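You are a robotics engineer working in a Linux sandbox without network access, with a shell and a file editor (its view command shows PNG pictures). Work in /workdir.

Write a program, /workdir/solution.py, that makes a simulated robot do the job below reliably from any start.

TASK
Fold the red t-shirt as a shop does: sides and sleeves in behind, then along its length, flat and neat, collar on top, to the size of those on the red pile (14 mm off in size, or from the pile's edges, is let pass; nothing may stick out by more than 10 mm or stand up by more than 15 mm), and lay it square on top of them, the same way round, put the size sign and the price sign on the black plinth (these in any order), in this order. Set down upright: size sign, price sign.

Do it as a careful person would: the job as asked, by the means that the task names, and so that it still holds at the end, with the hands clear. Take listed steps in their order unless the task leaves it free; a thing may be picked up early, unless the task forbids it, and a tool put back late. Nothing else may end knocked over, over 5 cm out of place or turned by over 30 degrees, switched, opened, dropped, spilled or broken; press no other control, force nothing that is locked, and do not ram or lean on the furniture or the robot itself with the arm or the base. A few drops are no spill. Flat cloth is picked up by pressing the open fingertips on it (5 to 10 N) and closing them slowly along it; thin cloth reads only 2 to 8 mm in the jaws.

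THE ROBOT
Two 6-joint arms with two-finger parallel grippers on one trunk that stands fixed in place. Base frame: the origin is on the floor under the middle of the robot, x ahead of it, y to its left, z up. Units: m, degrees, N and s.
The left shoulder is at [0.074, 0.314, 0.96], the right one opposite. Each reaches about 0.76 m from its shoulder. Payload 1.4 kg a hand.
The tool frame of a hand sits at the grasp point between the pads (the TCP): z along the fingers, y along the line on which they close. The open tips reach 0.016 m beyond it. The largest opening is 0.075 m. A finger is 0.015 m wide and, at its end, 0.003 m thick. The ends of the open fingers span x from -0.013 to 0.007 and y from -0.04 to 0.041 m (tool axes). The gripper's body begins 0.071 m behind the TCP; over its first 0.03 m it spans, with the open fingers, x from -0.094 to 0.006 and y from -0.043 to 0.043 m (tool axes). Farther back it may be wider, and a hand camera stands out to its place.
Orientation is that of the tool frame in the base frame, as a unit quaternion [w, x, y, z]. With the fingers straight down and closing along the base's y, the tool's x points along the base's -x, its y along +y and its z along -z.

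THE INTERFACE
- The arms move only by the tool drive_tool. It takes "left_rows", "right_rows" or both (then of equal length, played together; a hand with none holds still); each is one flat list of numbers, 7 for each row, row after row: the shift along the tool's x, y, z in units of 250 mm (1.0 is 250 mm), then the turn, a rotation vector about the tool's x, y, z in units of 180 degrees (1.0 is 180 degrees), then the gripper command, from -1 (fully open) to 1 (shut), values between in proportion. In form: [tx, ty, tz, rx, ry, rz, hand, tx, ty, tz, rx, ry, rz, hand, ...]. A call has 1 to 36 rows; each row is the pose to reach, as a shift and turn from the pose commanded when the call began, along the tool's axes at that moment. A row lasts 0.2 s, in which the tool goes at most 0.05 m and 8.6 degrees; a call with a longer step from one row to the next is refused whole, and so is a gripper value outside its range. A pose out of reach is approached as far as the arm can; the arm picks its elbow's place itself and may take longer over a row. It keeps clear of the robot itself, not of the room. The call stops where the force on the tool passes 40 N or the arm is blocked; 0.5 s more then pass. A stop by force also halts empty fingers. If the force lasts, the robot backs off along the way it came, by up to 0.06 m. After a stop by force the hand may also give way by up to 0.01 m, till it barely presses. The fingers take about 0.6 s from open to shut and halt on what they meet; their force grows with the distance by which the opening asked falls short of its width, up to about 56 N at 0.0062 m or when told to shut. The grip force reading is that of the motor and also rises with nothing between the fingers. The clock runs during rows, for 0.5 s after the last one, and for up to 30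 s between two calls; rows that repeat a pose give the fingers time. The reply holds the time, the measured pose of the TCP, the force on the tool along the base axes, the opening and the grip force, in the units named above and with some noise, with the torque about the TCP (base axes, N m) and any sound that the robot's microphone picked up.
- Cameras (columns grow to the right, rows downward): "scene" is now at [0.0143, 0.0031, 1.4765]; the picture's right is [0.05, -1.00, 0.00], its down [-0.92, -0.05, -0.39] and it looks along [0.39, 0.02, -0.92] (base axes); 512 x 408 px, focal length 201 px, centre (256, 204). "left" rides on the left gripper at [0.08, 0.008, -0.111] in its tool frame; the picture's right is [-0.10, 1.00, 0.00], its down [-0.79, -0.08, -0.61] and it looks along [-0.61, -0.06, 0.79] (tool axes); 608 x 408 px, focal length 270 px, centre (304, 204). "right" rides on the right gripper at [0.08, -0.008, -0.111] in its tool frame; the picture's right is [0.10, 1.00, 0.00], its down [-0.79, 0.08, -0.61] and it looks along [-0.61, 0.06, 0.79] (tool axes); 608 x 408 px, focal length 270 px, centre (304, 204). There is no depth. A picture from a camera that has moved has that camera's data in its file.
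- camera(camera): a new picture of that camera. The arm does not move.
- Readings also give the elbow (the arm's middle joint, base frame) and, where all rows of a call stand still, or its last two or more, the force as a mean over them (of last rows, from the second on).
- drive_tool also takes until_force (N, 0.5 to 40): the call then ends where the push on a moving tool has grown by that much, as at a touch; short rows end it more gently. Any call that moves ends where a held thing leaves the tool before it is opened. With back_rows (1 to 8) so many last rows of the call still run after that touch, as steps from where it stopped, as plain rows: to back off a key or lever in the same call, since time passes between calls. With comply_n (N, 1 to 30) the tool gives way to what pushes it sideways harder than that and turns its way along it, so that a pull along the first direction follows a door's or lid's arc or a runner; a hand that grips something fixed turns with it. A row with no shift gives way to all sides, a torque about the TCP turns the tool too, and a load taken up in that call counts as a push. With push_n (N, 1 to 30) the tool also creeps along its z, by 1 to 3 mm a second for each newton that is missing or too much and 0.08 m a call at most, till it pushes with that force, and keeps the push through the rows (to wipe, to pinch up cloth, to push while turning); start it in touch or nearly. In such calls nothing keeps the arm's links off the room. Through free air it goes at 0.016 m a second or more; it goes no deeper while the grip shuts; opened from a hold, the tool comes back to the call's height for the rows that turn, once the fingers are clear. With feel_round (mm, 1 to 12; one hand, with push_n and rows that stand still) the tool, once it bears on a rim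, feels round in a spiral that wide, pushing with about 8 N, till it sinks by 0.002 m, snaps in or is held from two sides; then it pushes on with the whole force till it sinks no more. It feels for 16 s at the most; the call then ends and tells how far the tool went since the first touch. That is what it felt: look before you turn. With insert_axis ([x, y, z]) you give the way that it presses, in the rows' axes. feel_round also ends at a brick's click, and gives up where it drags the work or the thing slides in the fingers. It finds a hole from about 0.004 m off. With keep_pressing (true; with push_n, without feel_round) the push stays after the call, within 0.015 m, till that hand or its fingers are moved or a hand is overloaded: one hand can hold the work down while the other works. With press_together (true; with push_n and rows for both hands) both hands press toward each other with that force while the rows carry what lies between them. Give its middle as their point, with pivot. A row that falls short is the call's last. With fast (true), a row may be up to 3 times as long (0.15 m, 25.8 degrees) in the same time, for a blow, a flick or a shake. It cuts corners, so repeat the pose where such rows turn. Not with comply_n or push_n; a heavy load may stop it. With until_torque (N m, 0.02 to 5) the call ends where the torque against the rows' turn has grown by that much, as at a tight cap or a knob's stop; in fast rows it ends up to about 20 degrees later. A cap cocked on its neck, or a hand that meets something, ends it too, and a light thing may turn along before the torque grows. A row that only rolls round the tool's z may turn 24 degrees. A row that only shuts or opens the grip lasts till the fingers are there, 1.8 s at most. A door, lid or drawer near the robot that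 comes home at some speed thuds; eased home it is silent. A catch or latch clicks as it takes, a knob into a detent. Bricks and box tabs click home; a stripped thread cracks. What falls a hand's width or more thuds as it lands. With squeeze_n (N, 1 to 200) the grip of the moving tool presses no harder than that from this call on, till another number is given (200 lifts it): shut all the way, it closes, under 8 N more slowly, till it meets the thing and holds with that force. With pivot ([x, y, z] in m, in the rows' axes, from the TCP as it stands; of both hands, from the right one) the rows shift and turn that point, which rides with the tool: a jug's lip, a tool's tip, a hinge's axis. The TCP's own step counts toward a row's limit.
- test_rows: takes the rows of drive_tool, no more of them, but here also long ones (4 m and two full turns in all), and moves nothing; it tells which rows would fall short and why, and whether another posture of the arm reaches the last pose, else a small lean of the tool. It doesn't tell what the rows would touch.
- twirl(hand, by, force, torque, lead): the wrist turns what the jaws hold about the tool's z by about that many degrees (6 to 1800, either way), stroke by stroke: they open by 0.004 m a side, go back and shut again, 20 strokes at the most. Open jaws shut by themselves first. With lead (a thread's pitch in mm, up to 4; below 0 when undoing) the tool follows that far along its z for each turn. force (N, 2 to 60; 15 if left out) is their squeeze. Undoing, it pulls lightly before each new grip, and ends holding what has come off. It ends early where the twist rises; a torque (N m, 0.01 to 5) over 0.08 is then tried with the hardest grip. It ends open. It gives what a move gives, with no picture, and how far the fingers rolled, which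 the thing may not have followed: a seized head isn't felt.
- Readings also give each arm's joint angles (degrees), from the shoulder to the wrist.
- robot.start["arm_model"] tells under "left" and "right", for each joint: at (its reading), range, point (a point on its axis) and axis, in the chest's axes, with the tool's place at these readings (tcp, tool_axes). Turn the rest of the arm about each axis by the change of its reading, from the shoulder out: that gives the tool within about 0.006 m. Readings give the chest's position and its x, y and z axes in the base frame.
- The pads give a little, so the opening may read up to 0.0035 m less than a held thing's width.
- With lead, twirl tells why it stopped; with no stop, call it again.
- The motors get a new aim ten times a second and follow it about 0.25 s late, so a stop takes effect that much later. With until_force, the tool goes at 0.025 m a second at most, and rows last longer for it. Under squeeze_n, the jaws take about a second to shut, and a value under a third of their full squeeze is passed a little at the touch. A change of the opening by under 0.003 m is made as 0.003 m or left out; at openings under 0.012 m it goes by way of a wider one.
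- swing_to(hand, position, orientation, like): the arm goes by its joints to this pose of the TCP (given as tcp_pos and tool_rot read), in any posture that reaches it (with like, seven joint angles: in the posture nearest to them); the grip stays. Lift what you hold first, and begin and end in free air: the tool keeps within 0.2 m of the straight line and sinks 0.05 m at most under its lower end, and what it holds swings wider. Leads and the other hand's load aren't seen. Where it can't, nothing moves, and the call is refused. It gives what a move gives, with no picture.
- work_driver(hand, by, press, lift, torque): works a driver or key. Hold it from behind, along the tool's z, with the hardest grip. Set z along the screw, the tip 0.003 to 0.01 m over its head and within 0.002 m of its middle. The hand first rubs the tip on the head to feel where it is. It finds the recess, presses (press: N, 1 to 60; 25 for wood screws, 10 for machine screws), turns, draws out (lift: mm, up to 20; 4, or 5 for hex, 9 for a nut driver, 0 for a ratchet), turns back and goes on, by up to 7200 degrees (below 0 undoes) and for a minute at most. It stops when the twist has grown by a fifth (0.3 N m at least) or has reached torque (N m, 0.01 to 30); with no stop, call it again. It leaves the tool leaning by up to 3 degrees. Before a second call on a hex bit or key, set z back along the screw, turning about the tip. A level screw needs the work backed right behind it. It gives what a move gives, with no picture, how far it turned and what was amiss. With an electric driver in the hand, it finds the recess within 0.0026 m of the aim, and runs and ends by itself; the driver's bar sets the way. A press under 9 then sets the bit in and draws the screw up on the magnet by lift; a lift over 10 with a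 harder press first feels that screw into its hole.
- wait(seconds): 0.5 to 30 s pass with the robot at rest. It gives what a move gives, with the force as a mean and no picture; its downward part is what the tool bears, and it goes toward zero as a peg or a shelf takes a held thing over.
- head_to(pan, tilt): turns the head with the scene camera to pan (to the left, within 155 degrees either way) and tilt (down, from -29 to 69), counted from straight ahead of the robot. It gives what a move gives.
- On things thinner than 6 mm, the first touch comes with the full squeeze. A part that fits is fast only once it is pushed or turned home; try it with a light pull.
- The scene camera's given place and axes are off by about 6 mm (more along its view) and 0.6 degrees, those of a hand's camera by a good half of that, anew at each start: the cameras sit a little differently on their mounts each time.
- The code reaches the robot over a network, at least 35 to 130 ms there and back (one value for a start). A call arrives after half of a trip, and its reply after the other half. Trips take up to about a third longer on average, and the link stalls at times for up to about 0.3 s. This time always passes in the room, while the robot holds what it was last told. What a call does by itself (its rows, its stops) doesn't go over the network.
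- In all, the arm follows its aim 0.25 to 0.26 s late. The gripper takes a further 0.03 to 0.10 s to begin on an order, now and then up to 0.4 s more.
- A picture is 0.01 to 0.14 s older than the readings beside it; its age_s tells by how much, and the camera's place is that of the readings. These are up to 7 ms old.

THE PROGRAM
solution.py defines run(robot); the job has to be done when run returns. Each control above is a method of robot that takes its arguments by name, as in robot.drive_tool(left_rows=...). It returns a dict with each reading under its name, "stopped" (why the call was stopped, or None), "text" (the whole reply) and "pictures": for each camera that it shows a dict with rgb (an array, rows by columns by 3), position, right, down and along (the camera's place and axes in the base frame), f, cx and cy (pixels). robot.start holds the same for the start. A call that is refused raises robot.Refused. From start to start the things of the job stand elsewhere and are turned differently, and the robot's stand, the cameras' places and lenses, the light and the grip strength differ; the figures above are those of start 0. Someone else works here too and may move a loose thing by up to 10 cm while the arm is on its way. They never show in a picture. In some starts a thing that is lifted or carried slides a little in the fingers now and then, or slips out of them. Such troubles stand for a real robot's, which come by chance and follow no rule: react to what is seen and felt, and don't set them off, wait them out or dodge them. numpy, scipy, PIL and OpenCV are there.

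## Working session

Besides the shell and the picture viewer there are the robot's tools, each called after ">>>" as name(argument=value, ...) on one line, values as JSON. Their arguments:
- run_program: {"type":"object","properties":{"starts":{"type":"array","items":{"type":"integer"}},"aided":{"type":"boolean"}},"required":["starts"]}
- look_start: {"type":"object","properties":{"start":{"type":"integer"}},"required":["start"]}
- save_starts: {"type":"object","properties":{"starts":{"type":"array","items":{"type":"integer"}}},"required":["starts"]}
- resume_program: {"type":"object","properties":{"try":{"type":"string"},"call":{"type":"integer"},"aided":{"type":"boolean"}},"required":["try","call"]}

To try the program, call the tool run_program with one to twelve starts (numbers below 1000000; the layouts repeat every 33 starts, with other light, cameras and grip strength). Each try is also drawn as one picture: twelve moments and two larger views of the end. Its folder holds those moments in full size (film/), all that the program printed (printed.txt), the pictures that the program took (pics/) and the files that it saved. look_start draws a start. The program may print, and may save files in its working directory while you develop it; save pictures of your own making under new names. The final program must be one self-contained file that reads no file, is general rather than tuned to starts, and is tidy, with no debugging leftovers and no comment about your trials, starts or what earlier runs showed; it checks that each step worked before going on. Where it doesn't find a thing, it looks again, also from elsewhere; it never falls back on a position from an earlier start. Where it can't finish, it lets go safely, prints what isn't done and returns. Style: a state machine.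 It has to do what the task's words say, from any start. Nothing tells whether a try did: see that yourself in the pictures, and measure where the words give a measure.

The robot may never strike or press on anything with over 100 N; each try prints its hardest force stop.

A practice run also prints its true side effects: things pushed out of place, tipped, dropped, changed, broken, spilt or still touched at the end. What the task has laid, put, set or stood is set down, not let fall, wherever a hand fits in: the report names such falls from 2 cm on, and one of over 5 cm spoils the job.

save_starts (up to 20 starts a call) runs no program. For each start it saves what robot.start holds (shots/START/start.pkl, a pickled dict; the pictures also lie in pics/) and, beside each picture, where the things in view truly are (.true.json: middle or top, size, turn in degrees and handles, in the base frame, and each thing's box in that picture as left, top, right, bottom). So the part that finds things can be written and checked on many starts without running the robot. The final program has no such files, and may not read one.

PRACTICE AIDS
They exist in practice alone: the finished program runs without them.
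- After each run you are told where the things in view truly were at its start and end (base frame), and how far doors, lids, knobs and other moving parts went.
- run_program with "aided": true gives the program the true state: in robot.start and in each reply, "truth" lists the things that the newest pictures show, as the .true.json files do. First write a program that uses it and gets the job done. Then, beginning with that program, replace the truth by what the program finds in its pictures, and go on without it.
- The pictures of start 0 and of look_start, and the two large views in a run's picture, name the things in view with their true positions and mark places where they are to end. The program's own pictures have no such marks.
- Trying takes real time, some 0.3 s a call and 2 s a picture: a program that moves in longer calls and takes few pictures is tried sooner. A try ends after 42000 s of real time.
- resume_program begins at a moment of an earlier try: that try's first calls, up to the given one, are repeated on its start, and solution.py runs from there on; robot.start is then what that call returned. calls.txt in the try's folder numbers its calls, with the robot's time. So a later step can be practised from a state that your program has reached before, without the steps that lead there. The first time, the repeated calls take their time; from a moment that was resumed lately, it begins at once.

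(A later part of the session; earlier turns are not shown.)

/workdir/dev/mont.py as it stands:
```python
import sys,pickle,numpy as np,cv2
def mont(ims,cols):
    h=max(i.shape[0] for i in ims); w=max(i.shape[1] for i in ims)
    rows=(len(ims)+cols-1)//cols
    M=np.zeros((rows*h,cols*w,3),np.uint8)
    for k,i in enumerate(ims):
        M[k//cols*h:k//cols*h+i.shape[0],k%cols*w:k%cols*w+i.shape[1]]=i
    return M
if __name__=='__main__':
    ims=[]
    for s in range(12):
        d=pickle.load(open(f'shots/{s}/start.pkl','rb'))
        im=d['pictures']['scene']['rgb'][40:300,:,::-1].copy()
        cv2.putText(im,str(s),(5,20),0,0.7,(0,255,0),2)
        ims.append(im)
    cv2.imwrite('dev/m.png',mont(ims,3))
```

View /workdir/dev/m.png

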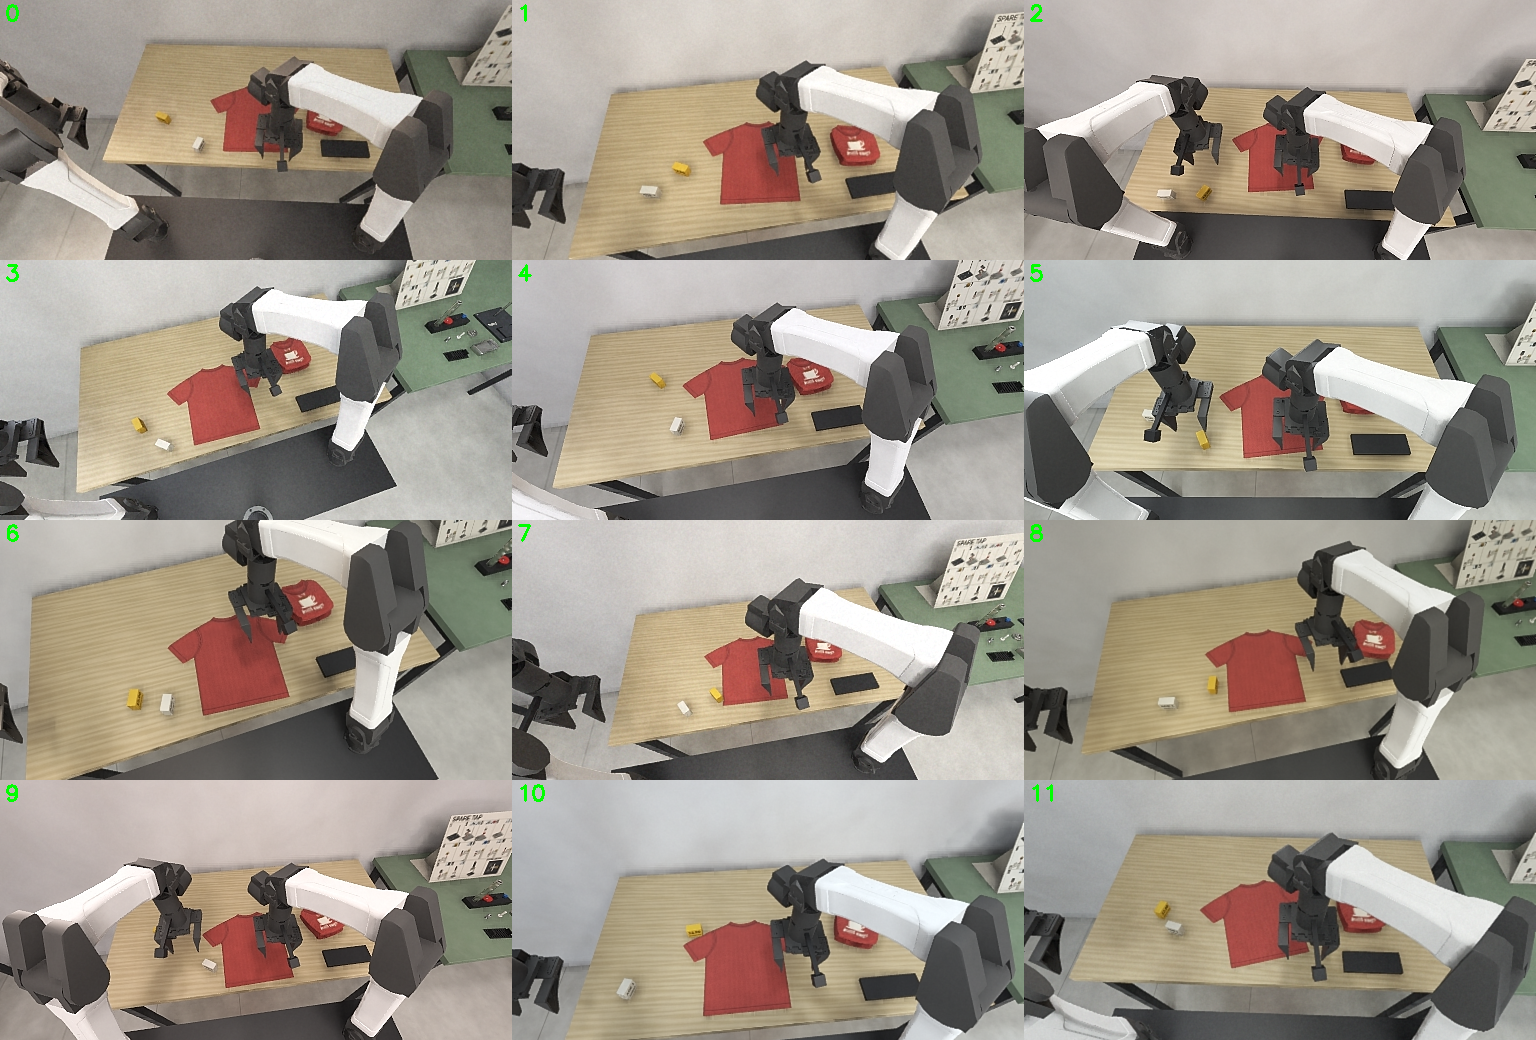

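```bash
cd /workdir; cat > dev/kin.py <<'E'
import numpy as np, pickle
from scipy.spatial.transform import Rotation as Rot
d=pickle.load(open('/workdir/shots/0/start.pkl','rb'))
for h in ['left','right']:
    m=d['arm_model'][h]
    P=np.array(m['point']);A=np.array(m['axis']);at=np.radians(m['at'])
    def fk(q):
        R=np.eye(3);t=np.zeros(3);pts=[];ax=[]
        for i in range(7):
            pts.append(R@P[i]+t);ax.append(R@A[i])
            if np.linalg.norm(A[i])<.5: continue
            r=Rot.from_rotvec(A[i]/np.linalg.norm(A[i])*(q[i]-at[i])).as_matrix()
            t=t+R@(P[i]-r@P[i]);R=R@r
        return R@m['tcp']+t,R@np.array(m['tool_axes']).T,np.array(pts),np.array(ax)
    np.set_printoptions(precision=4,suppress=True)
    for q in ([0,0,0,90,0,90,0],[0,0,0,0,0,90,0]):
        print(h,q); 
        for x in fk(np.radians(q)): print(x)
E
python3 dev/kin.py
```

```text
left [0, 0, 0, 90, 0, 90, 0]
[0.5653 0.3001 0.28  ]
[[ 0.0001 -0.0001  1.    ]
 [-0.      1.      0.0001]
 [-1.     -0.      0.0001]]
[[ 0.06    0.3    -0.0409]
 [ 0.08    0.3     0.    ]
 [ 0.08    0.3     0.    ]
 [ 0.08    0.3     0.264 ]
 [ 0.325   0.3     0.324 ]
 [ 0.399   0.3001  0.3635]
 [ 0.4343  0.3001  0.324 ]]
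[[ 0.      0.     -1.    ]
 [-0.0001  1.      0.    ]
 [ 0.      0.      0.    ]
 [-0.0001  1.     -0.    ]
 [-0.0001  1.     -0.    ]
 [-0.0001 -0.      1.    ]
 [-1.     -0.0001 -0.0001]]
left [0, 0, 0, 0, 0, 90, 0]
[0.0641 0.3    0.7493]
[[ 1.     -0.0001 -0.0001]
 [ 0.0001  1.      0.    ]
 [ 0.0001  0.      1.    ]]
[[ 0.06    0.3    -0.0409]
 [ 0.08    0.3     0.    ]
 [ 0.08    0.3     0.    ]
 [ 0.08    0.3     0.264 ]
 [ 0.0201  0.2999  0.509 ]
 [-0.0195  0.3     0.583 ]
 [ 0.0201  0.3     0.6183]]
[[ 0.      0.     -1.    ]
 [-0.0001  1.      0.    ]
 [ 0.      0.      0.    ]
 [-0.0001  1.     -0.    ]
 [-0.0001  1.     -0.    ]
 [-1.     -0.0001 -0.0001]
 [ 0.0001 -0.     -1.    ]]
right [0, 0, 0, 90, 0, 90, 0]
[ 0.5654 -0.2999  0.28  ]
[[ 0.0001 -0.0001  1.    ]
 [ 0.0001  1.      0.0001]
 [-1.      0.0001  0.0001]]
[[ 0.06   -0.3    -0.0409]
 [ 0.08   -0.3     0.    ]
 [ 0.08   -0.3     0.    ]
 [ 0.08   -0.3     0.264 ]
 [ 0.325  -0.3     0.324 ]
 [ 0.399  -0.3     0.3634]
 [ 0.4343 -0.3     0.3239]]
[[ 0.      0.      1.    ]
 [-0.      1.      0.    ]
 [ 0.      0.      0.    ]
 [-0.      1.      0.    ]
 [-0.      1.      0.    ]
 [ 0.0001  0.     -1.    ]
 [ 1.      0.0001  0.0001]]
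right [0, 0, 0, 0, 0, 90, 0]
[ 0.0641 -0.3     0.7494]
[[ 1.     -0.0001 -0.0001]
 [ 0.0001  1.      0.0001]
 [ 0.0001 -0.0001  1.    ]]
[[ 0.06   -0.3    -0.0409]
 [ 0.08   -0.3     0.    ]
 [ 0.08   -0.3     0.    ]
 [ 0.08   -0.3     0.264 ]
 [ 0.0201 -0.3     0.5091]
 [-0.0193 -0.3     0.583 ]
 [ 0.0201 -0.3     0.6184]]
[[ 0.      0.      1.    ]
 [-0.      1.      0.    ]
 [ 0.      0.      0.    ]
 [-0.      1.      0.    ]
 [-0.      1.     -0.    ]
 [ 1.      0.      0.0001]
 [-0.0001  0.0001  1.    ]]
```

```bash
cd /workdir; cat > solution.py <<'E'
import time, numpy as np
from scipy.spatial.transform import Rotation as Rot
def quat(R):
    x,y,z,w=Rot.from_matrix(R).as_quat(); return [float(w),float(x),float(y),float(z)]
def mat(q): return Rot.from_quat([q[1],q[2],q[3],q[0]]).as_matrix()
DOWN=np.diag([-1.,1,-1])
def run(robot):
    print([k for k in dir(robot) if not k.startswith('_')])
    print(robot.start.keys())
    print(robot.start.get('truth'))
    t=time.time()
    def show(n,r):
        nonlocal t
        print('-----',n,'wall',round(time.time()-t,2),list(r.keys()),list(r.get('pictures',{}).keys())); print(r['text']); t=time.time()
    r=robot.swing_to(hand='right',position=[0.2,-0.6,1.0],orientation=quat(Rot.from_euler('z',-60,degrees=True).as_matrix()@DOWN)); show('swing',r)
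    r=robot.head_to(pan=0,tilt=58); show('head',r)
    r=robot.camera(camera='scene'); show('cam',r); print(r.get('truth'))
    r=robot.swing_to(hand='right',position=[0.48,-0.28,0.90],orientation=quat(DOWN)); show('swing',r)
    r=robot.camera(camera='right'); show('cam',r)
    r=robot.drive_tool(right_rows=sum([[0.04*i,0,0,0,0,0,1] for i in range(1,11)],[])); show('drive',r)
    r=robot.test_rows(right_rows=[-1,0,0,0,0,0,1]); show('test',r)
    r=robot.wait(seconds=2); show('wait',r)
    r=robot.swing_to(hand='left',position=[0.36,0.04,0.90],orientation=quat(DOWN)); show('swing',r)
    r=robot.camera(camera='left'); show('cam',r)
    r=robot.camera(camera='right'); show('cam',r)
    r=robot.camera(camera='scene'); show('cam',r)
E
```

```text
(no output)
```

>>> run_program(starts=[0], aided=true)

```text
start 0: the program ran to its end; ended at 13 s after 12 calls; force stops 0; side effects: none; picture: runs/004_start0/film.png
truly, at the start (base frame, m): red t-shirt middle [0.572, 0.029, 0.742], its own corners (two of the hem, then the upper outer ends) [[0.392, -0.109, 0.742], [0.387, 0.16, 0.745], [0.655, 0.24, 0.743], [0.663, -0.179, 0.743]], the middle of its top edge [0.732, 0.032, 0.742], 100% lying open; size sign middle [0.403, 0.256, 0.761], turned -17.0 degrees; black plinth top [0.415, -0.34, 0.755], turned -90.0 degrees; price sign middle [0.531, 0.432, 0.761], turned -111.0 degrees; folded red t-shirt middle [0.573, -0.278, 0.77], turned -105.0 degrees; folded red t-shirt middle [0.57, -0.282, 0.75], turned -108.0 degrees
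truly, at the end (base frame, m): red t-shirt middle [0.572, 0.029, 0.742], its own corners (two of the hem, then the upper outer ends) [[0.392, -0.109, 0.742], [0.387, 0.16, 0.745], [0.655, 0.24, 0.743], [0.663, -0.179, 0.743]], the middle of its top edge [0.732, 0.032, 0.742], 100% lying open; size sign middle [0.403, 0.256, 0.761], turned -17.0 degrees; black plinth top [0.415, -0.34, 0.755], turned -90.0 degrees; price sign middle [0.531, 0.432, 0.761], turned -111.0 degrees; folded red t-shirt middle [0.573, -0.278, 0.77], turned -105.0 degrees; folded red t-shirt middle [0.57, -0.282, 0.75], turned -108.0 degrees
left_finger_force', 'left_joint angles', 'left_elbow', 'right_tcp_pos', 'right_tool_rot', 'right_force', 'right_mean force', 'right_moment', 'right_gripper_width', 'right_finger_force', 'right_joint angles', 'right_elbow', 'chest position', 'chest axes', 'head pan, tilt', 'truth', 'pictures'] []
t: 10.7
left_tcp_pos: [0.2833, 0.572, 0.9529]
left_tool_rot: [-0.001, -0.002, 1.0, 0.004]
left_force: [0.1, -0.9, -0.3]
left_mean force: [-0.59, -0.46, -0.25]
left_moment: [0.01, -0.03, 0.01]
left_gripper_width: 0.075
left_finger_force: 0.0
left_joint angles: [-45.3, 24.2, 0.0, 81.3, 74.2, 90.5, -45.1]
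left_elbow: [0.1499, 0.391, 1.2011]
right_tcp_pos: [0.3795, -0.2797, 0.9001]
right_tool_rot: [-0.002, -0.002, 1.0, -0.001]
right_force: [4.1, -0.1, 0.7]
right_mean force: [3.63, -0.17, 0.19]
right_moment: [0.02, 0.03, 0.0]
right_gripper_width: 0.0
right_finger_force: 38.8
right_joint angles: [3.3, 22.5, 0.0, 95.9, 61.8, 90.1, 3.1]
right_elbow: [0.1811, -0.2932, 1.204]
chest position: [0.0, 0.0001, 0.9602]
chest axes: [[1.0, 0.0, 0.0], [0.0, 1.0, 0.0], [0.0, 0.0, 1.0]]
head pan, tilt: [0.0, 57.9]
----- swing wall 1.1 ['stopped', 'text', 't', 'left_tcp_pos', 'left_tool_rot', 'left_force', 'left_moment', 'left_gripper_width', 'left_finger_force', 'left_joint angles', 'left_elbow', 'right_tcp_pos', 'right_tool_rot', 'right_force', 'right_moment', 'right_gripper_width', 'right_finger_force', 'right_joint angles', 'right_elbow', 'chest position', 'chest axes', 'head pan, tilt', 'truth', 'pictures'] []
t: 12.4
left_tcp_pos: [0.3601, 0.0395, 0.9002]
left_tool_rot: [0.0, 0.001, 1.0, -0.003]
left_force: [-5.4, 3.5, -1.1]
left_moment: [-0.05, -0.03, 0.04]
left_gripper_width: 0.075
left_finger_force: 0.1
left_joint angles: [37.0, 37.3, 0.0, 73.2, 69.2, 89.7, 36.9]
left_elbow: [0.2041, 0.192, 1.1701]
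right_tcp_pos: [0.3794, -0.2797, 0.9001]
right_tool_rot: [-0.002, -0.002, 1.0, -0.001]
right_force: [3.5, -0.7, 0.8]
right_moment: [0.04, 0.01, 0.03]
right_gripper_width: 0.0
right_finger_force: 39.4
right_joint angles: [3.3, 22.5, 0.0, 95.9, 61.8, 90.1, 3.1]
right_elbow: [0.1811, -0.2932, 1.204]
chest position: [0.0, 0.0001, 0.9602]
chest axes: [[1.0, -0.0001, 0.0], [0.0001, 1.0, 0.0], [0.0, 0.0, 1.0]]
head pan, tilt: [0.0, 57.9]
----- cam wall 0.44 ['stopped', 'text', 'taken', 'truth', 'pictures'] ['left']
taken
----- cam wall 0.36 ['stopped', 'text', 'taken', 'truth', 'pictures'] ['right']
taken
----- cam wall 0.35 ['stopped', 'text', 'taken', 'truth', 'pictures'] ['scene']
taken
```

```bash
cd /workdir; ls -R runs/004_start0; cat runs/004_start0/calls.txt; cut -c1-700 runs/004_start0/printed.txt | grep -v '^left_\|^chest' | head -90
```

```text
runs/004_start0:
calls.txt
film
film.png
pics
printed.txt
solution.py

runs/004_start0/film:
00_0s.png
01_0s.png
02_3s.png
03_3s.png
04_3s.png
05_11s.png
06_11s.png
07_13s.png
08_13s.png
09_13s.png
10_13s.png
11_13s.png

runs/004_start0/pics:
000_left.json
000_left.png
000_right.json
000_right.png
000_scene.json
000_scene.png
003_scene.json
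003_scene.png
005_right.json
005_right.png
011_left.json
011_left.png
012_right.json
012_right.png
013_scene.json
013_scene.png
1 2.1 s swing_to
2 3.3 s head_to
3 3.4 s camera
4 5.1 s swing_to
5 5.3 s camera
6 7.9 s drive_tool
7 8.1 s test_rows
8 10.7 s wait
9 12.4 s swing_to
10 12.6 s camera
11 12.7 s camera
12 12.9 s camera
['Refused', 'start']
dict_keys(['stopped', 'text', 't', 'left_tcp_pos', 'left_tool_rot', 'left_force', 'left_moment', 'left_gripper_width', 'left_finger_force', 'left_joint angles', 'left_elbow', 'right_tcp_pos', 'right_tool_rot', 'right_force', 'right_moment', 'right_gripper_width', 'right_finger_force', 'right_joint angles', 'right_elbow', 'chest position', 'chest axes', 'head pan, tilt', 'truth', 'pictures', 'arm_model'])
[{'name': 'red t-shirt', 'centre': [0.572, 0.029, 0.742], 'corners': [[0.392, -0.109, 0.742], [0.663, -0.179, 0.743], [0.655, 0.24, 0.743], [0.387, 0.16, 0.745]], 'top_z': 0.749, 'own_corners': [[0.392, -0.109, 0.742], [0.387, 0.16, 0.745], [0.655, 0.24, 0.743], [0.663, -0.179, 0.743]], 'lies_open': 1.0, 'neck': [0.732, 0.032, 0.742]}, {'name': 'size sign', 'centre': [0.403, 0.256, 0.761], 'size': [0.052, 0.026, 0.042], 'yaw': -17.0, 'tilt': 0, 'foot_top_z': [0.74, 0.782]}, {'name': 'black plinth', 'top': [0.415, -0.34, 0.755], 'size': [0.184, 0.07], 'yaw': -90.0}, {'name': 'price sign', 'centre': [0.531, 0.432, 0.761], 'size': [0.052, 0.026, 0.042], 'yaw': -111.0, 'tilt': 0, 'foot_top_z': [
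----- swing wall 1.48 ['stopped', 'text', 't', 'left_tcp_pos', 'left_tool_rot', 'left_force', 'left_moment', 'left_gripper_width', 'left_finger_force', 'left_joint angles', 'left_elbow', 'right_tcp_pos', 'right_tool_rot', 'right_force', 'right_moment', 'right_gripper_width', 'right_finger_force', 'right_joint angles', 'right_elbow', 'chest position', 'chest axes', 'head pan, tilt', 'truth', 'pictures'] []
t: 2.1
right_tcp_pos: [0.1994, -0.6005, 0.9996]
right_tool_rot: [-0.001, 0.501, 0.866, -0.002]
right_force: [-1.4, 3.1, -0.7]
right_moment: [-0.05, 0.0, -0.03]
right_gripper_width: 0.075
right_finger_force: 0.1
right_joint angles: [-64.4, 23.6, 0.0, 71.5, 84.9, 90.2, -4.3]
right_elbow: [0.114, -0.413, 1.2019]
head pan, tilt: [2.9, 67.1]
----- head wall 0.63 ['stopped', 'text', 't', 'left_tcp_pos', 'left_tool_rot', 'left_force', 'left_moment', 'left_gripper_width', 'left_finger_force', 'left_joint angles', 'left_elbow', 'right_tcp_pos', 'right_tool_rot', 'right_force', 'right_moment', 'right_gripper_width', 'right_finger_force', 'right_joint angles', 'right_elbow', 'chest position', 'chest axes', 'head pan, tilt', 'truth', 'pictures'] []
t: 3.3
right_tcp_pos: [0.1995, -0.6006, 0.9997]
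right_tool_rot: [-0.001, 0.502, 0.865, -0.002]
right_force: [-1.6, 2.5, -0.9]
right_moment: [-0.03, 0.03, 0.0]
right_gripper_width: 0.075
right_finger_force: 0.0
right_joint angles: [-64.4, 23.6, 0.0, 71.5, 84.9, 90.2, -4.3]
right_elbow: [0.114, -0.413, 1.2019]
head pan, tilt: [0.0, 57.9]
----- cam wall 0.47 ['stopped', 'text', 'taken', 'truth', 'pictures'] ['scene']
taken
[{'name': 'red t-shirt', 'centre': [0.572, 0.029, 0.742], 'corners': [[0.392, -0.109, 0.742], [0.663, -0.179, 0.743], [0.655, 0.24, 0.743], [0.387, 0.16, 0.745]], 'top_z': 0.749, 'own_corners': [[0.392, -0.109, 0.742], [0.387, 0.16, 0.745], [0.655, 0.24, 0.743], [0.663, -0.179, 0.743]], 'lies_open': 1.0, 'neck': [0.732, 0.032, 0.742]}, {'name': 'size sign', 'centre': [0.403, 0.256, 0.761], 'size': [0.052, 0.026, 0.042], 'yaw': -17.0, 'tilt': 0, 'foot_top_z': [0.74, 0.782]}, {'name': 'black plinth', 'top': [0.415, -0.34, 0.755], 'size': [0.184, 0.07], 'yaw': -90.0}, {'name': 'price sign', 'centre': [0.531, 0.432, 0.761], 'size': [0.052, 0.026, 0.042], 'yaw': -111.0, 'tilt': 0, 'foot_top_z': [
----- swing wall 1.03 ['stopped', 'text', 't', 'left_tcp_pos', 'left_tool_rot', 'left_force', 'left_moment', 'left_gripper_width', 'left_finger_force', 'left_joint angles', 'left_elbow', 'right_tcp_pos', 'right_tool_rot', 'right_force', 'right_moment', 'right_gripper_width', 'right_finger_force', 'right_joint angles', 'right_elbow', 'chest position', 'chest axes', 'head pan, tilt', 'truth', 'pictures'] []
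t: 5.1
right_tcp_pos: [0.4806, -0.2796, 0.8998]
right_tool_rot: [0.001, 0.0, 1.0, 0.001]
right_force: [-10.2, -1.0, -1.5]
right_moment: [0.01, -0.09, -0.02]
right_gripper_width: 0.075
right_finger_force: 0.0
right_joint angles: [2.4, 46.8, 0.0, 57.1, 76.1, 89.9, 2.4]
right_elbow: [0.272, -0.291, 1.1409]
head pan, tilt: [0.0, 57.9]
----- cam wall 0.53 ['stopped', 'text', 'taken', 'truth', 'pictures'] ['right']
taken
----- drive wall 1.43 ['stopped', 'text', 't', 'left_tcp_pos', 'left_tool_rot', 'left_force', 'left_moment', 'left_gripper_width', 'left_finger_force', 'left_joint angles', 'left_elbow', 'right_tcp_pos', 'right_tool_rot', 'right_force', 'right_moment', 'right_gripper_width', 'right_finger_force', 'right_joint angles', 'right_elbow', "right joints allow a turn about the tool's z of", 'chest position', 'chest axes', 'head pan, tilt', 'truth', 'pictures'] []
t: 7.9
right_tcp_pos: [0.3796, -0.2797, 0.9002]
right_tool_rot: [-0.001, -0.002, 1.0, -0.001]
right_force: [4.6, -0.1, 0.8]
right_moment: [0.04, 0.02, 0.02]
right_gripper_width: 0.0
right_finger_force: 39.2
right_joint angles: [3.3, 22.5, 0.0, 95.9, 61.8, 90.1, 3.1]
right_elbow: [0.1811, -0.2932, 1.204]
right joints allow a turn about the tool's z of: [120.0, -120.0]
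head pan, tilt: [0.0, 57.9]
----- test wall 0.14 ['stopped', 'text', 'right hand would fall short', 'truth', 'pictures'] []
right hand would fall short: row 1 (row 1: joint 4 at its end (1 is at the shoulder); short by 0.114 m and 0.0 degrees; no clear posture reaches the last pose from here; it does with the tool turned by [0.0, -30.0, 0.0] degrees about the base axes)
----- wait wall 1.21 ['stopped', 'text', 't', 'left_tcp_pos', 'left_tool_rot', 'left_force', 'left_mean force', 'left_moment', 'left_gripper_width', 'left_finger_force', 'left_joint angles', 'left_elbow', 'right_tcp_pos', 'right_tool_rot', 'right_force', 'right_mean force', 'right_moment', 'right_gripper_width', 'right_finger_force', 'right_joint angles', 'right_elbow', 'chest position', 'chest axes', 'head pan, tilt', 'truth', 'pictures'] []
t: 10.7
right_tcp_pos: [0.3795, -0.2797, 0.9001]
right_tool_rot: [-0.002, -0.002, 1.0, -0.001]
right_force: [4.1, -0.1, 0.7]
right_mean force: [3.63, -0.17, 0.19]
right_moment: [0.02, 0.03, 0.0]
right_gripper_width: 0.0
right_finger_force: 38.8
right_joint angles: [3.3, 22.5, 0.0, 95.9, 61.8, 90.1, 3.1]
right_elbow: [0.1811, -0.2932, 1.204]
head pan, tilt: [0.0, 57.9]
----- swing wall 1.1 ['stopped', 'text', 't', 'left_tcp_pos', 'left_tool_rot', 'left_force', 'left_moment', 'left_gripper_width', 'left_finger_force', 'left_joint angles', 'left_elbow', 'right_tcp_pos', 'right_tool_rot', 'right_force', 'right_moment', 'right_gripper_width', 'right_finger_force', 'right_joint angles', 'right_elbow', 'chest position', 'chest axes', 'head pan, tilt', 'truth', 'pictures'] []
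t: 12.4
right_tcp_pos: [0.3794, -0.2797, 0.9001]
right_tool_rot: [-0.002, -0.002, 1.0, -0.001]
right_force: [3.5, -0.7, 0.8]
right_moment: [0.04, 0.01, 0.03]
right_gripper_width: 0.0
right_finger_force: 39.4
right_joint angles: [3.3, 22.5, 0.0, 95.9, 61.8, 90.1, 3.1]
right_elbow: [0.1811, -0.2932, 1.204]
head pan, tilt: [0.0, 57.9]
----- cam wall 0.44 ['stopped', 'text', 'taken', 'truth', 'pictures'] ['left']
taken
----- cam wall 0.36 ['stopped', 'text', 'taken', 'truth', 'pictures'] ['right']
taken
----- cam wall 0.35 ['stopped', 'text', 'taken', 'truth', 'pictures'] ['scene']
taken
```

View /workdir/runs/004_start0/film.png

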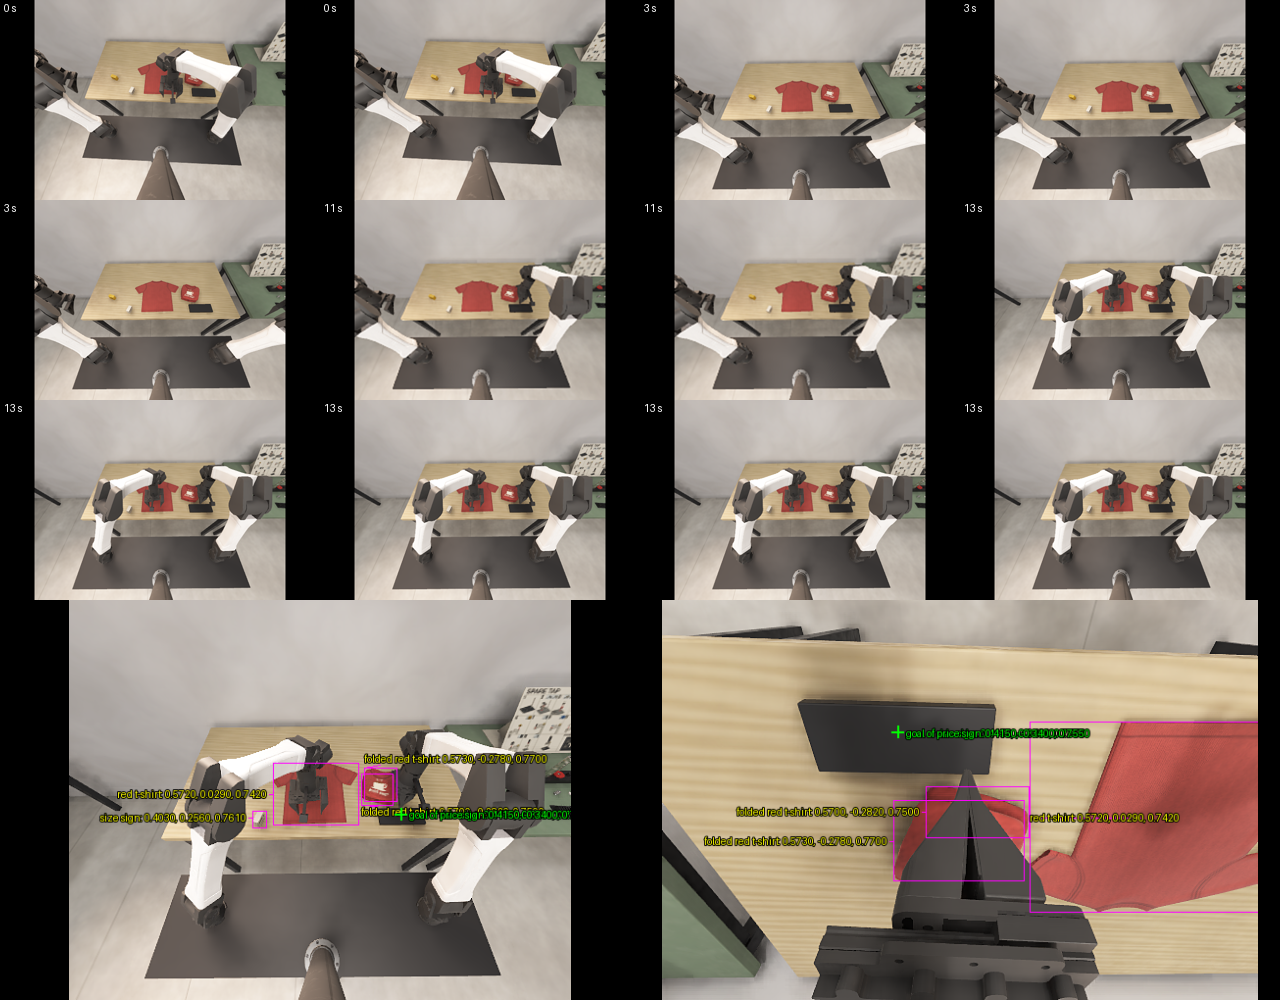

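```bash
cd /workdir; cat > dev/v.py <<'E'
import sys,cv2,numpy as np,glob
sys.path.insert(0,'/workdir/dev')
from mont import mont
# usage: v.py cols scale file[:x0,y0,x1,y1] ...
cols=int(sys.argv[1]);sc=float(sys.argv[2]);ims=[]
for a in sys.argv[3:]:
    f,*c=a.split(':')
    for g in sorted(glob.glob(f)):
        im=cv2.imread(g)
        if c:
            x0,y0,x1,y1=map(int,c[0].split(','));im=im[y0:y1,x0:x1]
        s=float(c[1]) if len(c)>1 else sc
        im=cv2.resize(im,None,fx=s,fy=s,interpolation=cv2.INTER_CUBIC if s>1 else cv2.INTER_AREA)
        cv2.putText(im,g.split('/')[-1][:-4],(3,14),0,0.5,(0,255,0),1)
        ims.append(im)
cv2.imwrite('/workdir/dev/m.png',mont(ims,cols))
E
P=runs/004_start0/pics; python3 dev/v.py 2 1 $P/003_scene.png:140,120,400,260:2.3 $P/005_right.png $P/011_left.png $P/012_right.png
```

```text
(no output)
```

View /workdir/dev/m.png

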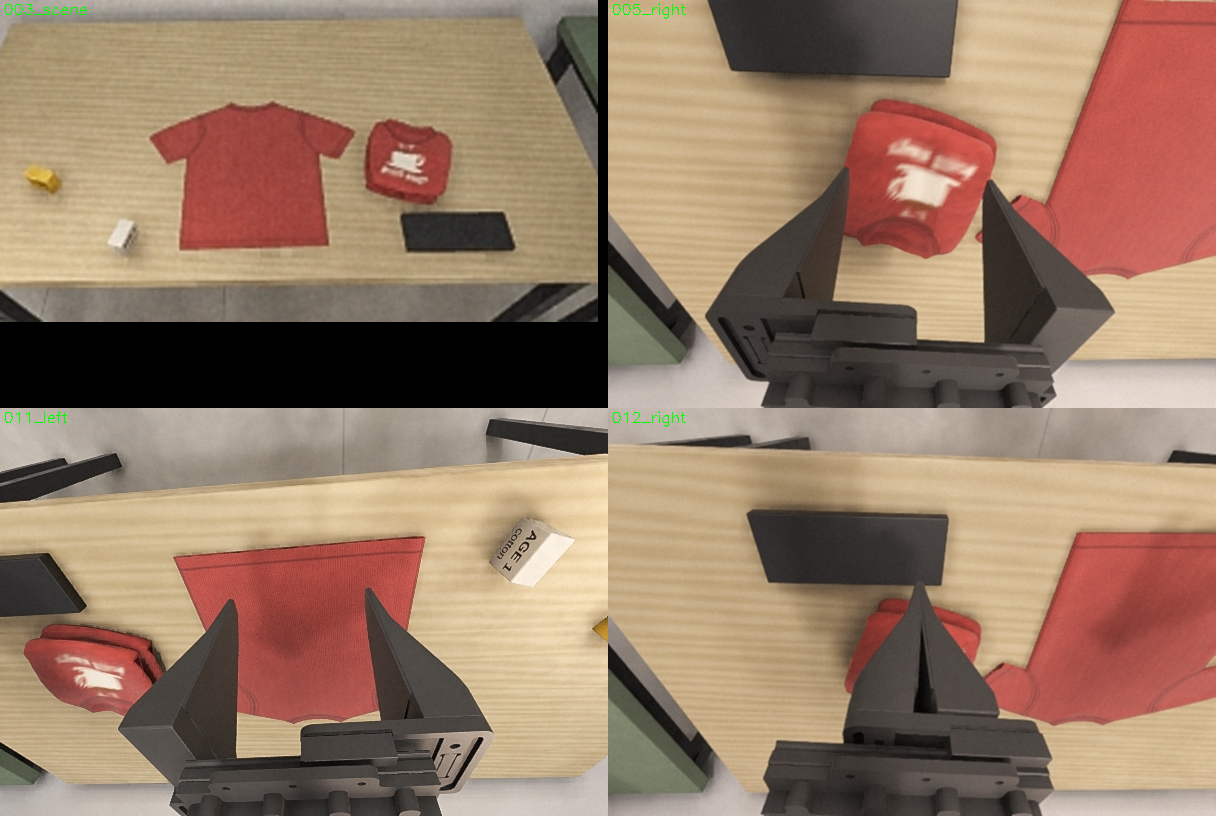

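```bash
cd /workdir; cat > dev/lib0.py <<'E'
import time, json, pickle, numpy as np, cv2
from scipy.spatial.transform import Rotation as Rot
np.set_printoptions(precision=4,suppress=True,linewidth=150)
def quat(R):
    x,y,z,w=Rot.from_matrix(R).as_quat(); return [float(w),float(x),float(y),float(z)]
def mat(q): return Rot.from_quat([q[1],q[2],q[3],q[0]]).as_matrix()
def rot(ax,deg): return Rot.from_euler(ax,deg,degrees=True).as_matrix()
DOWN=np.diag([-1.,1,-1])
def ori(yaw,tilt=0,side=0):
    """yaw: heading of -x tool; tilt: fingers lean forward along heading; side: fingers lean to the left"""
    return rot('z',yaw)@rot('y',-tilt)@rot('x',side)@DOWN
def V(*a): return np.array(a,float)
def gcmd(w): return float(np.clip(1-2*w/0.075,-1,1))
BASE={'left':V(0.06,0.3,0.9602),'right':V(0.06,-0.3,0.9602)}
class Bot:
    def __init__(s,robot):
        s.r=robot; s.last=robot.start; s.cmd={}; s.grip={}
        if 'left_tcp_pos' not in s.last: s.last=robot.wait(seconds=0.5)
        for h in BASE:
            s.sync(h); w=s.last[h+'_gripper_width']; s.grip[h]=0 if s.last[h+'_finger_force']>8 else w
    def pose(s,h): return V(*s.last[h+'_tcp_pos']),mat(s.last[h+'_tool_rot'])
    def sync(s,h): s.cmd[h]=s.pose(h)
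    def log(s,tag,hs):
        for h in hs:
            l=s.last;p,R=s.pose(h)
            print(f"{tag:10s} t={l['t']} {h} p={p} dp={(p-s.cmd[h][0])*1000} dR={np.degrees(Rot.from_matrix(R@s.cmd[h][1].T).as_rotvec()).round(1)} F={l[h+'_force']} w={l[h+'_gripper_width']} gf={l[h+'_finger_force']} q={l[h+'_joint angles']}",l['stopped'] or '')
    def swing(s,h,p,R,**k):
        s.last=s.r.swing_to(hand=h,position=[float(x) for x in p],orientation=quat(R),**k); s.cmd[h]=(V(*p),R); s.log('swing',[h])
    def play(s,paths,tag='play',**opt):
        n=len(next(iter(paths.values())))
        for a in range(0,n,36):
            kw={}
            for h,P in paths.items():
                p0,R0=s.cmd[h];rows=[]
                for p,R,w in P[a:a+36]:
                    rows+=list(R0.T@(p-p0)/0.25)+list(Rot.from_matrix(R0.T@R).as_rotvec()/np.pi)+[gcmd(w)]
                kw[h+'_rows']=[float(x) for x in rows]
            s.last=s.r.drive_tool(**kw,**opt)
            for h,P in paths.items():
                p,R,w=P[a:a+36][-1]; s.cmd[h]=(p,R); s.grip[h]=w
            s.log(tag,paths)
            if s.last['stopped'] or 'push_n' in opt:
                for h in paths: s.cmd[h]=(s.pose(h)[0],s.cmd[h][1])
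            if s.last['stopped']: break
        return s.last
    def go(s,ways,v=0.15,w=35,tag='go',hold=0,**opt):
        """ways: {hand:[(p,R,grip),...]} equal number of way points; None keeps"""
        cur={h:(*s.cmd[h],s.grip[h]) for h in ways};paths={h:[] for h in ways}
        for k in range(len(next(iter(ways.values())))):
            nxt={h:tuple(c if x is None else x for x,c in zip(ways[h][k],cur[h])) for h in ways}
            n=1
            for h in ways:
                n=max(n,np.linalg.norm(nxt[h][0]-cur[h][0])/(v*.2),np.degrees(Rot.from_matrix(cur[h][1].T@nxt[h][1]).magnitude())/(w*.2))
            n=int(np.ceil(n-1e-6))
            for h in ways:
                rv=Rot.from_matrix(cur[h][1].T@nxt[h][1]).as_rotvec()
                for i in range(1,n+1):
                    f=i/n
                    paths[h].append((cur[h][0]+(nxt[h][0]-cur[h][0])*f,cur[h][1]@Rot.from_rotvec(rv*f).as_matrix(),cur[h][2]+(nxt[h][2]-cur[h][2])*f))
            cur=nxt
        for h in ways: paths[h]+=[paths[h][-1]]*hold
        return s.play(paths,tag,**opt)
    def to(s,h,p=None,R=None,g=None,**k): return s.go({h:[(p,R,g)]},**k)
    def by(s,h,d,**k): return s.to(h,s.cmd[h][0]+V(*d),**k)
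    def jaws(s,hs,w,n=4,tag='jaws',**opt):
        return s.play({h:[(*s.cmd[h],s.grip[h]+(w-s.grip[h])*i/n) for i in range(1,n+1)] for h in hs},tag,**opt)
    def cam(s,c):
        r=s.r.camera(camera=c); s.truth=r.get('truth'); return r['pictures'][c]
    def thing(s,name):
        for t in s.truth or []:
            if t['name']==name: return t
    def park(s,h):
        sg=1 if h=='left' else -1
        s.swing(h,V(0.2,0.6*sg,1.0),ori(60*sg))
    def shirt(s):
        s.cam('scene'); t=s.thing('red t-shirt'); print('SHIRT',t); return t
def look_at(h,eye_tcp,target):
    pass
E
cat > dev/e1.py <<'E'
def run(robot):
    b=Bot(robot)
    b.park('right'); b.park('left'); b.last=robot.head_to(pan=0,tilt=60)
    t=b.shirt(); c=np.array(t['own_corners'])
    # observer
    b.swing('right',V(0.27,-0.08,0.86),ori(75,10))
    p=c[1]+V(0.02,-0.02,0)
    b.swing('left',V(p[0],p[1],0.85),ori(0))
    b.to('left',V(p[0],p[1],0.775),g=0.04)
    b.cam('left')
    b.by('left',(0,0,-0.04),v=0.02,until_force=4,tag='touch')
    print(b.last['text'])
    b.cam('left');b.cam('right')
    b.jaws(['left'],0.04,3,push_n=6,tag='press')
    print(b.last['text'])
    b.jaws(['left'],0.0,10,push_n=6)
    b.cam('left');b.cam('right')
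    b.by('left',(0,-0.02,0.04),v=0.05)
    b.cam('left');b.cam('right');b.shirt()
    b.by('left',(0,-0.04,0.0),v=0.05)
    b.by('left',(0,-0.02,-0.03),v=0.05)
    b.cam('left');b.cam('right');b.shirt()
    b.jaws(['left'],0.03,5)
    b.by('left',(0,0,0.08),v=0.05)
    b.cam('left');b.cam('right');b.shirt()
E
cat dev/lib0.py dev/e1.py > solution.py
```

```text
(no output)
```

>>> run_program(starts=[2], aided=true)

```text
start 2: the program ran to its end; ended at 40 s after 29 calls; force stops 0; side effects: none; picture: runs/005_start2/film.png
truly, at the start (base frame, m): red t-shirt middle [0.473, 0.026, 0.742], its own corners (two of the hem, then the upper outer ends) [[0.303, -0.124, 0.742], [0.279, 0.144, 0.745], [0.541, 0.242, 0.743], [0.579, -0.174, 0.743]], the middle of its top edge [0.633, 0.041, 0.742], 100% lying open; size sign middle [0.25, 0.457, 0.761], turned -86.0 degrees; black plinth top [0.265, -0.34, 0.755], turned -90.0 degrees; price sign middle [0.262, 0.312, 0.761], turned 153.0 degrees; folded red t-shirt middle [0.518, -0.334, 0.77], turned -97.0 degrees; folded red t-shirt middle [0.515, -0.337, 0.75], turned -99.0 degrees
truly, at the end (base frame, m): red t-shirt middle [0.461, 0.027, 0.743], its own corners (two of the hem, then the upper outer ends) [[0.291, -0.113, 0.742], [0.277, 0.094, 0.754], [0.508, 0.232, 0.742], [0.566, -0.169, 0.743]], the middle of its top edge [0.622, 0.045, 0.742], 95% lying open; size sign middle [0.25, 0.457, 0.761], turned -86.0 degrees; black plinth top [0.265, -0.34, 0.755], turned -90.0 degrees; price sign middle [0.262, 0.312, 0.761], turned 153.0 degrees; folded red t-shirt middle [0.518, -0.334, 0.77], turned -97.0 degrees
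ce: [-0.2, 0.0, -0.1]
right_mean force: [-0.39, -0.22, -0.16]
right_moment: [0.0, -0.02, 0.01]
right_gripper_width: 0.075
right_finger_force: 0.0
right_joint angles: [47.4, 13.2, 0.0, 117.1, 40.7, 85.2, -26.9]
right_elbow: [0.114, -0.241, 1.217]
left joints allow a turn about the tool's z of: [160.0, -80.0]
chest position: [-0.0001, 0.0002, 0.96]
chest axes: [[1.0, 0.0, 0.0001], [0.0, 1.0, 0.0], [-0.0001, 0.0, 1.0]]
head pan, tilt: [0.1, 60.1]
jaws       t=31.9 left p=[0.2977 0.1212 0.7576] dp=[-0.7 -2.8 -0.6] dR=[-1.3  0.5  0.2] F=[-0.8, 0.5, 10.8] w=0.0048 gf=6.3 q=[31.7, 32.4, 0.0, 118.7, 28.7, 88.7, 31.9] 
go         t=33.6 left p=[0.2987 0.1031 0.7939] dp=[ 1.   1.9 -3.7] dR=[-0.3  0.1 -0.2] F=[1.0, 1.0, -1.2] w=0.0048 gf=5.7 q=[34.7, 28.7, 0.0, 113.6, 37.6, 89.7, 34.5] 
SHIRT {'name': 'red t-shirt', 'centre': [0.463, 0.031, 0.744], 'corners': [[0.556, -0.178, 0.743], [0.634, 0.092, 0.742], [0.519, 0.251, 0.743], [0.291, -0.112, 0.742]], 'top_z': 0.792, 'own_corners': [[0.291, -0.112, 0.742], [0.286, 0.11, 0.779], [0.529, 0.244, 0.743], [0.565, -0.17, 0.743]], 'lies_open': 1.0, 'neck': [0.624, 0.044, 0.742]}
go         t=35.2 left p=[0.2982 0.0649 0.7949] dp=[ 0.5  3.7 -2.7] dR=[-0.3  0.  -0.2] F=[0.0, 1.2, 0.5] w=0.0048 gf=5.8 q=[39.7, 32.5, 0.0, 107.0, 40.2, 89.7, 39.5] 
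go         t=36.0 left p=[0.2983 0.0648 0.7948] dp=[ 0.6 23.6 27.2] dR=[-0.3  0.  -0.2] F=[-0.9, 1.9, 0.6] w=0.0048 gf=5.7 q=[39.7, 32.5, 0.0, 107.0, 40.1, 89.7, 39.5] 
SHIRT {'name': 'red t-shirt', 'centre': [0.461, 0.025, 0.745], 'corners': [[0.557, -0.177, 0.743], [0.631, 0.093, 0.742], [0.496, 0.236, 0.743], [0.291, -0.113, 0.742]], 'top_z': 0.792, 'own_corners': [[0.291, -0.113, 0.742], [0.286, 0.071, 0.779], [0.507, 0.232, 0.743], [0.566, -0.169, 0.743]], 'lies_open': 0.93, 'neck': [0.622, 0.045, 0.742]}
jaws       t=37.8 left p=[0.2981 0.066  0.7942] dp=[ 0.4 24.8 26.6] dR=[-0.1 -0.1  0.1] F=[0.6, 0.0, -0.5] w=0.0304 gf=0.0 q=[39.7, 32.5, 0.0, 107.2, 40.2, 90.0, 39.7] 
go         t=39.9 left p=[0.2985 0.065  0.8731] dp=[ 0.8 23.8 25.5] dR=[-0.1 -0.1  0.1] F=[-0.9, 0.3, -1.6] w=0.0304 gf=0.0 q=[39.7, 24.6, 0.0, 99.2, 56.1, 90.0, 39.8] 
SHIRT {'name': 'red t-shirt', 'centre': [0.461, 0.027, 0.743], 'corners': [[0.557, -0.177, 0.743], [0.631, 0.093, 0.742], [0.497, 0.236, 0.743], [0.291, -0.113, 0.742]], 'top_z': 0.763, 'own_corners': [[0.291, -0.113, 0.742], [0.277, 0.094, 0.754], [0.508, 0.232, 0.742], [0.566, -0.169, 0.743]], 'lies_open': 0.95, 'neck': [0.622, 0.045, 0.742]}
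```

```bash
cd /workdir; R=$(ls -d runs/* | tail -1); echo $R; ls $R/pics | grep png | tr '\n' ' '; grep -v '^right_\|^chest\|^left_\|^head' $R/printed.txt
```

```text
runs/005_start2
000_left.png 000_right.png 000_scene.png 004_scene.png 009_left.png 011_left.png 012_right.png 016_left.png 017_right.png 019_left.png 020_right.png 021_scene.png 024_left.png 025_right.png 026_scene.png 029_left.png 030_right.png 031_scene.png swing      t=2.0 right p=[ 0.1996 -0.6003  1.    ] dp=[-0.4 -0.3  0. ] dR=[-0.3  0.  -0.3] F=[-1.8, 4.4, -2.8] w=0.075 gf=0.1 q=[-64.4, 23.5, 0.0, 71.6, 84.8, 90.1, -4.2] 
swing      t=3.6 left p=[0.1998 0.601  1.    ] dp=[-0.2  1.   0. ] dR=[ 0.4  0.1 -0.1] F=[-3.8, -6.4, -3.4] w=0.075 gf=0.1 q=[-64.4, 23.5, 0.0, 71.5, 84.7, 90.2, -4.5] 
SHIRT {'name': 'red t-shirt', 'centre': [0.473, 0.026, 0.742], 'corners': [[0.303, -0.124, 0.742], [0.579, -0.174, 0.743], [0.541, 0.242, 0.743], [0.279, 0.144, 0.745]], 'top_z': 0.749, 'own_corners': [[0.303, -0.124, 0.742], [0.279, 0.144, 0.745], [0.541, 0.242, 0.743], [0.579, -0.174, 0.743]], 'lies_open': 1.0, 'neck': [0.633, 0.041, 0.742]}
swing      t=6.8 right p=[ 0.2705 -0.0793  0.86  ] dp=[0.5 0.7 0. ] dR=[ 0.2  0.1 -0.3] F=[4.4, 3.7, -0.9] w=0.075 gf=0.0 q=[47.4, 13.2, 0.0, 117.1, 40.7, 85.2, -26.9] 
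swing      t=8.7 left p=[0.2986 0.1237 0.8498] dp=[-0.4 -0.3 -0.2] dR=[-0.5  0.1 -0.1] F=[2.4, -1.6, 0.5] w=0.075 gf=0.1 q=[31.7, 19.9, 0.0, 111.9, 48.1, 89.5, 31.7] 
go         t=9.8 left p=[0.2996 0.1237 0.7754] dp=[ 0.6 -0.3  0.4] dR=[-0.1  0.  -0.1] F=[-0.8, 0.1, 2.7] w=0.04 gf=0.0 q=[31.8, 29.7, 0.0, 117.5, 32.7, 89.9, 31.7] 
touch      t=11.7 left p=[0.2985 0.1237 0.759 ] dp=[-0.5 -0.3 24. ] dR=[-0.2  0.3 -0.2] F=[1.4, -0.8, 1.8] w=0.04 gf=0.0 q=[31.8, 32.2, 0.0, 118.4, 29.5, 89.7, 31.6] stopped in row 6 (left hand): the force on the tool changed by as much as was asked; the commanded pose now lies on the row's line, as far along as the tool got
t: 11.7
left joints allow a turn about the tool's z of: [160.0, -80.0]
stopped in row 6 (left hand): the force on the tool changed by as much as was asked; the commanded pose now lies on the row's line, as far along as the tool got
press      t=13.2 left p=[0.2984 0.124  0.7582] dp=[-0.1  0.3 -0.8] dR=[-0.2  0.3 -0.2] F=[-0.6, 1.2, 9.2] w=0.0398 gf=0.1 q=[31.8, 32.5, 0.0, 118.3, 29.4, 89.7, 31.6] 
t: 13.2
left joints allow a turn about the tool's z of: [160.0, -80.0]
jaws       t=31.9 left p=[0.2977 0.1212 0.7576] dp=[-0.7 -2.8 -0.6] dR=[-1.3  0.5  0.2] F=[-0.8, 0.5, 10.8] w=0.0048 gf=6.3 q=[31.7, 32.4, 0.0, 118.7, 28.7, 88.7, 31.9] 
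go         t=33.6 left p=[0.2987 0.1031 0.7939] dp=[ 1.   1.9 -3.7] dR=[-0.3  0.1 -0.2] F=[1.0, 1.0, -1.2] w=0.0048 gf=5.7 q=[34.7, 28.7, 0.0, 113.6, 37.6, 89.7, 34.5] 
SHIRT {'name': 'red t-shirt', 'centre': [0.463, 0.031, 0.744], 'corners': [[0.556, -0.178, 0.743], [0.634, 0.092, 0.742], [0.519, 0.251, 0.743], [0.291, -0.112, 0.742]], 'top_z': 0.792, 'own_corners': [[0.291, -0.112, 0.742], [0.286, 0.11, 0.779], [0.529, 0.244, 0.743], [0.565, -0.17, 0.743]], 'lies_open': 1.0, 'neck': [0.624, 0.044, 0.742]}
go         t=35.2 left p=[0.2982 0.0649 0.7949] dp=[ 0.5  3.7 -2.7] dR=[-0.3  0.  -0.2] F=[0.0, 1.2, 0.5] w=0.0048 gf=5.8 q=[39.7, 32.5, 0.0, 107.0, 40.2, 89.7, 39.5] 
go         t=36.0 left p=[0.2983 0.0648 0.7948] dp=[ 0.6 23.6 27.2] dR=[-0.3  0.  -0.2] F=[-0.9, 1.9, 0.6] w=0.0048 gf=5.7 q=[39.7, 32.5, 0.0, 107.0, 40.1, 89.7, 39.5] 
SHIRT {'name': 'red t-shirt', 'centre': [0.461, 0.025, 0.745], 'corners': [[0.557, -0.177, 0.743], [0.631, 0.093, 0.742], [0.496, 0.236, 0.743], [0.291, -0.113, 0.742]], 'top_z': 0.792, 'own_corners': [[0.291, -0.113, 0.742], [0.286, 0.071, 0.779], [0.507, 0.232, 0.743], [0.566, -0.169, 0.743]], 'lies_open': 0.93, 'neck': [0.622, 0.045, 0.742]}
jaws       t=37.8 left p=[0.2981 0.066  0.7942] dp=[ 0.4 24.8 26.6] dR=[-0.1 -0.1  0.1] F=[0.6, 0.0, -0.5] w=0.0304 gf=0.0 q=[39.7, 32.5, 0.0, 107.2, 40.2, 90.0, 39.7] 
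go         t=39.9 left p=[0.2985 0.065  0.8731] dp=[ 0.8 23.8 25.5] dR=[-0.1 -0.1  0.1] F=[-0.9, 0.3, -1.6] w=0.0304 gf=0.0 q=[39.7, 24.6, 0.0, 99.2, 56.1, 90.0, 39.8] 
SHIRT {'name': 'red t-shirt', 'centre': [0.461, 0.027, 0.743], 'corners': [[0.557, -0.177, 0.743], [0.631, 0.093, 0.742], [0.497, 0.236, 0.743], [0.291, -0.113, 0.742]], 'top_z': 0.763, 'own_corners': [[0.291, -0.113, 0.742], [0.277, 0.094, 0.754], [0.508, 0.232, 0.742], [0.566, -0.169, 0.743]], 'lies_open': 0.95, 'neck': [0.622, 0.045, 0.742]}
```

```bash
cd /workdir; P=runs/005_start2/pics; cat runs/005_start2/calls.txt | tr '\n' ';'; python3 dev/v.py 3 0.85 $P/011_left.png $P/016_left.png $P/019_left.png $P/012_right.png $P/017_right.png $P/020_right.png $P/024_left.png $P/025_right.png $P/030_right.png
```

```text
1 2.0 s swing_to;2 3.6 s swing_to;3 4.7 s head_to;4 4.7 s camera;5 6.8 s swing_to;6 8.7 s swing_to;7 9.8 s drive_tool;8 9.9 s camera;9 11.7 s drive_tool;10 11.8 s camera;11 11.9 s camera;12 13.2 s drive_tool;13 31.9 s drive_tool;14 32.0 s camera;15 32.1 s camera;16 33.6 s drive_tool;17 33.7 s camera;18 33.8 s camera;19 33.8 s camera;20 35.2 s drive_tool;21 36.0 s drive_tool;22 36.1 s camera;23 36.1 s camera;24 36.2 s camera;25 37.8 s drive_tool;26 39.9 s drive_tool;27 40.0 s camera;28 40.0 s camera;29 40.1 s camera;
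```

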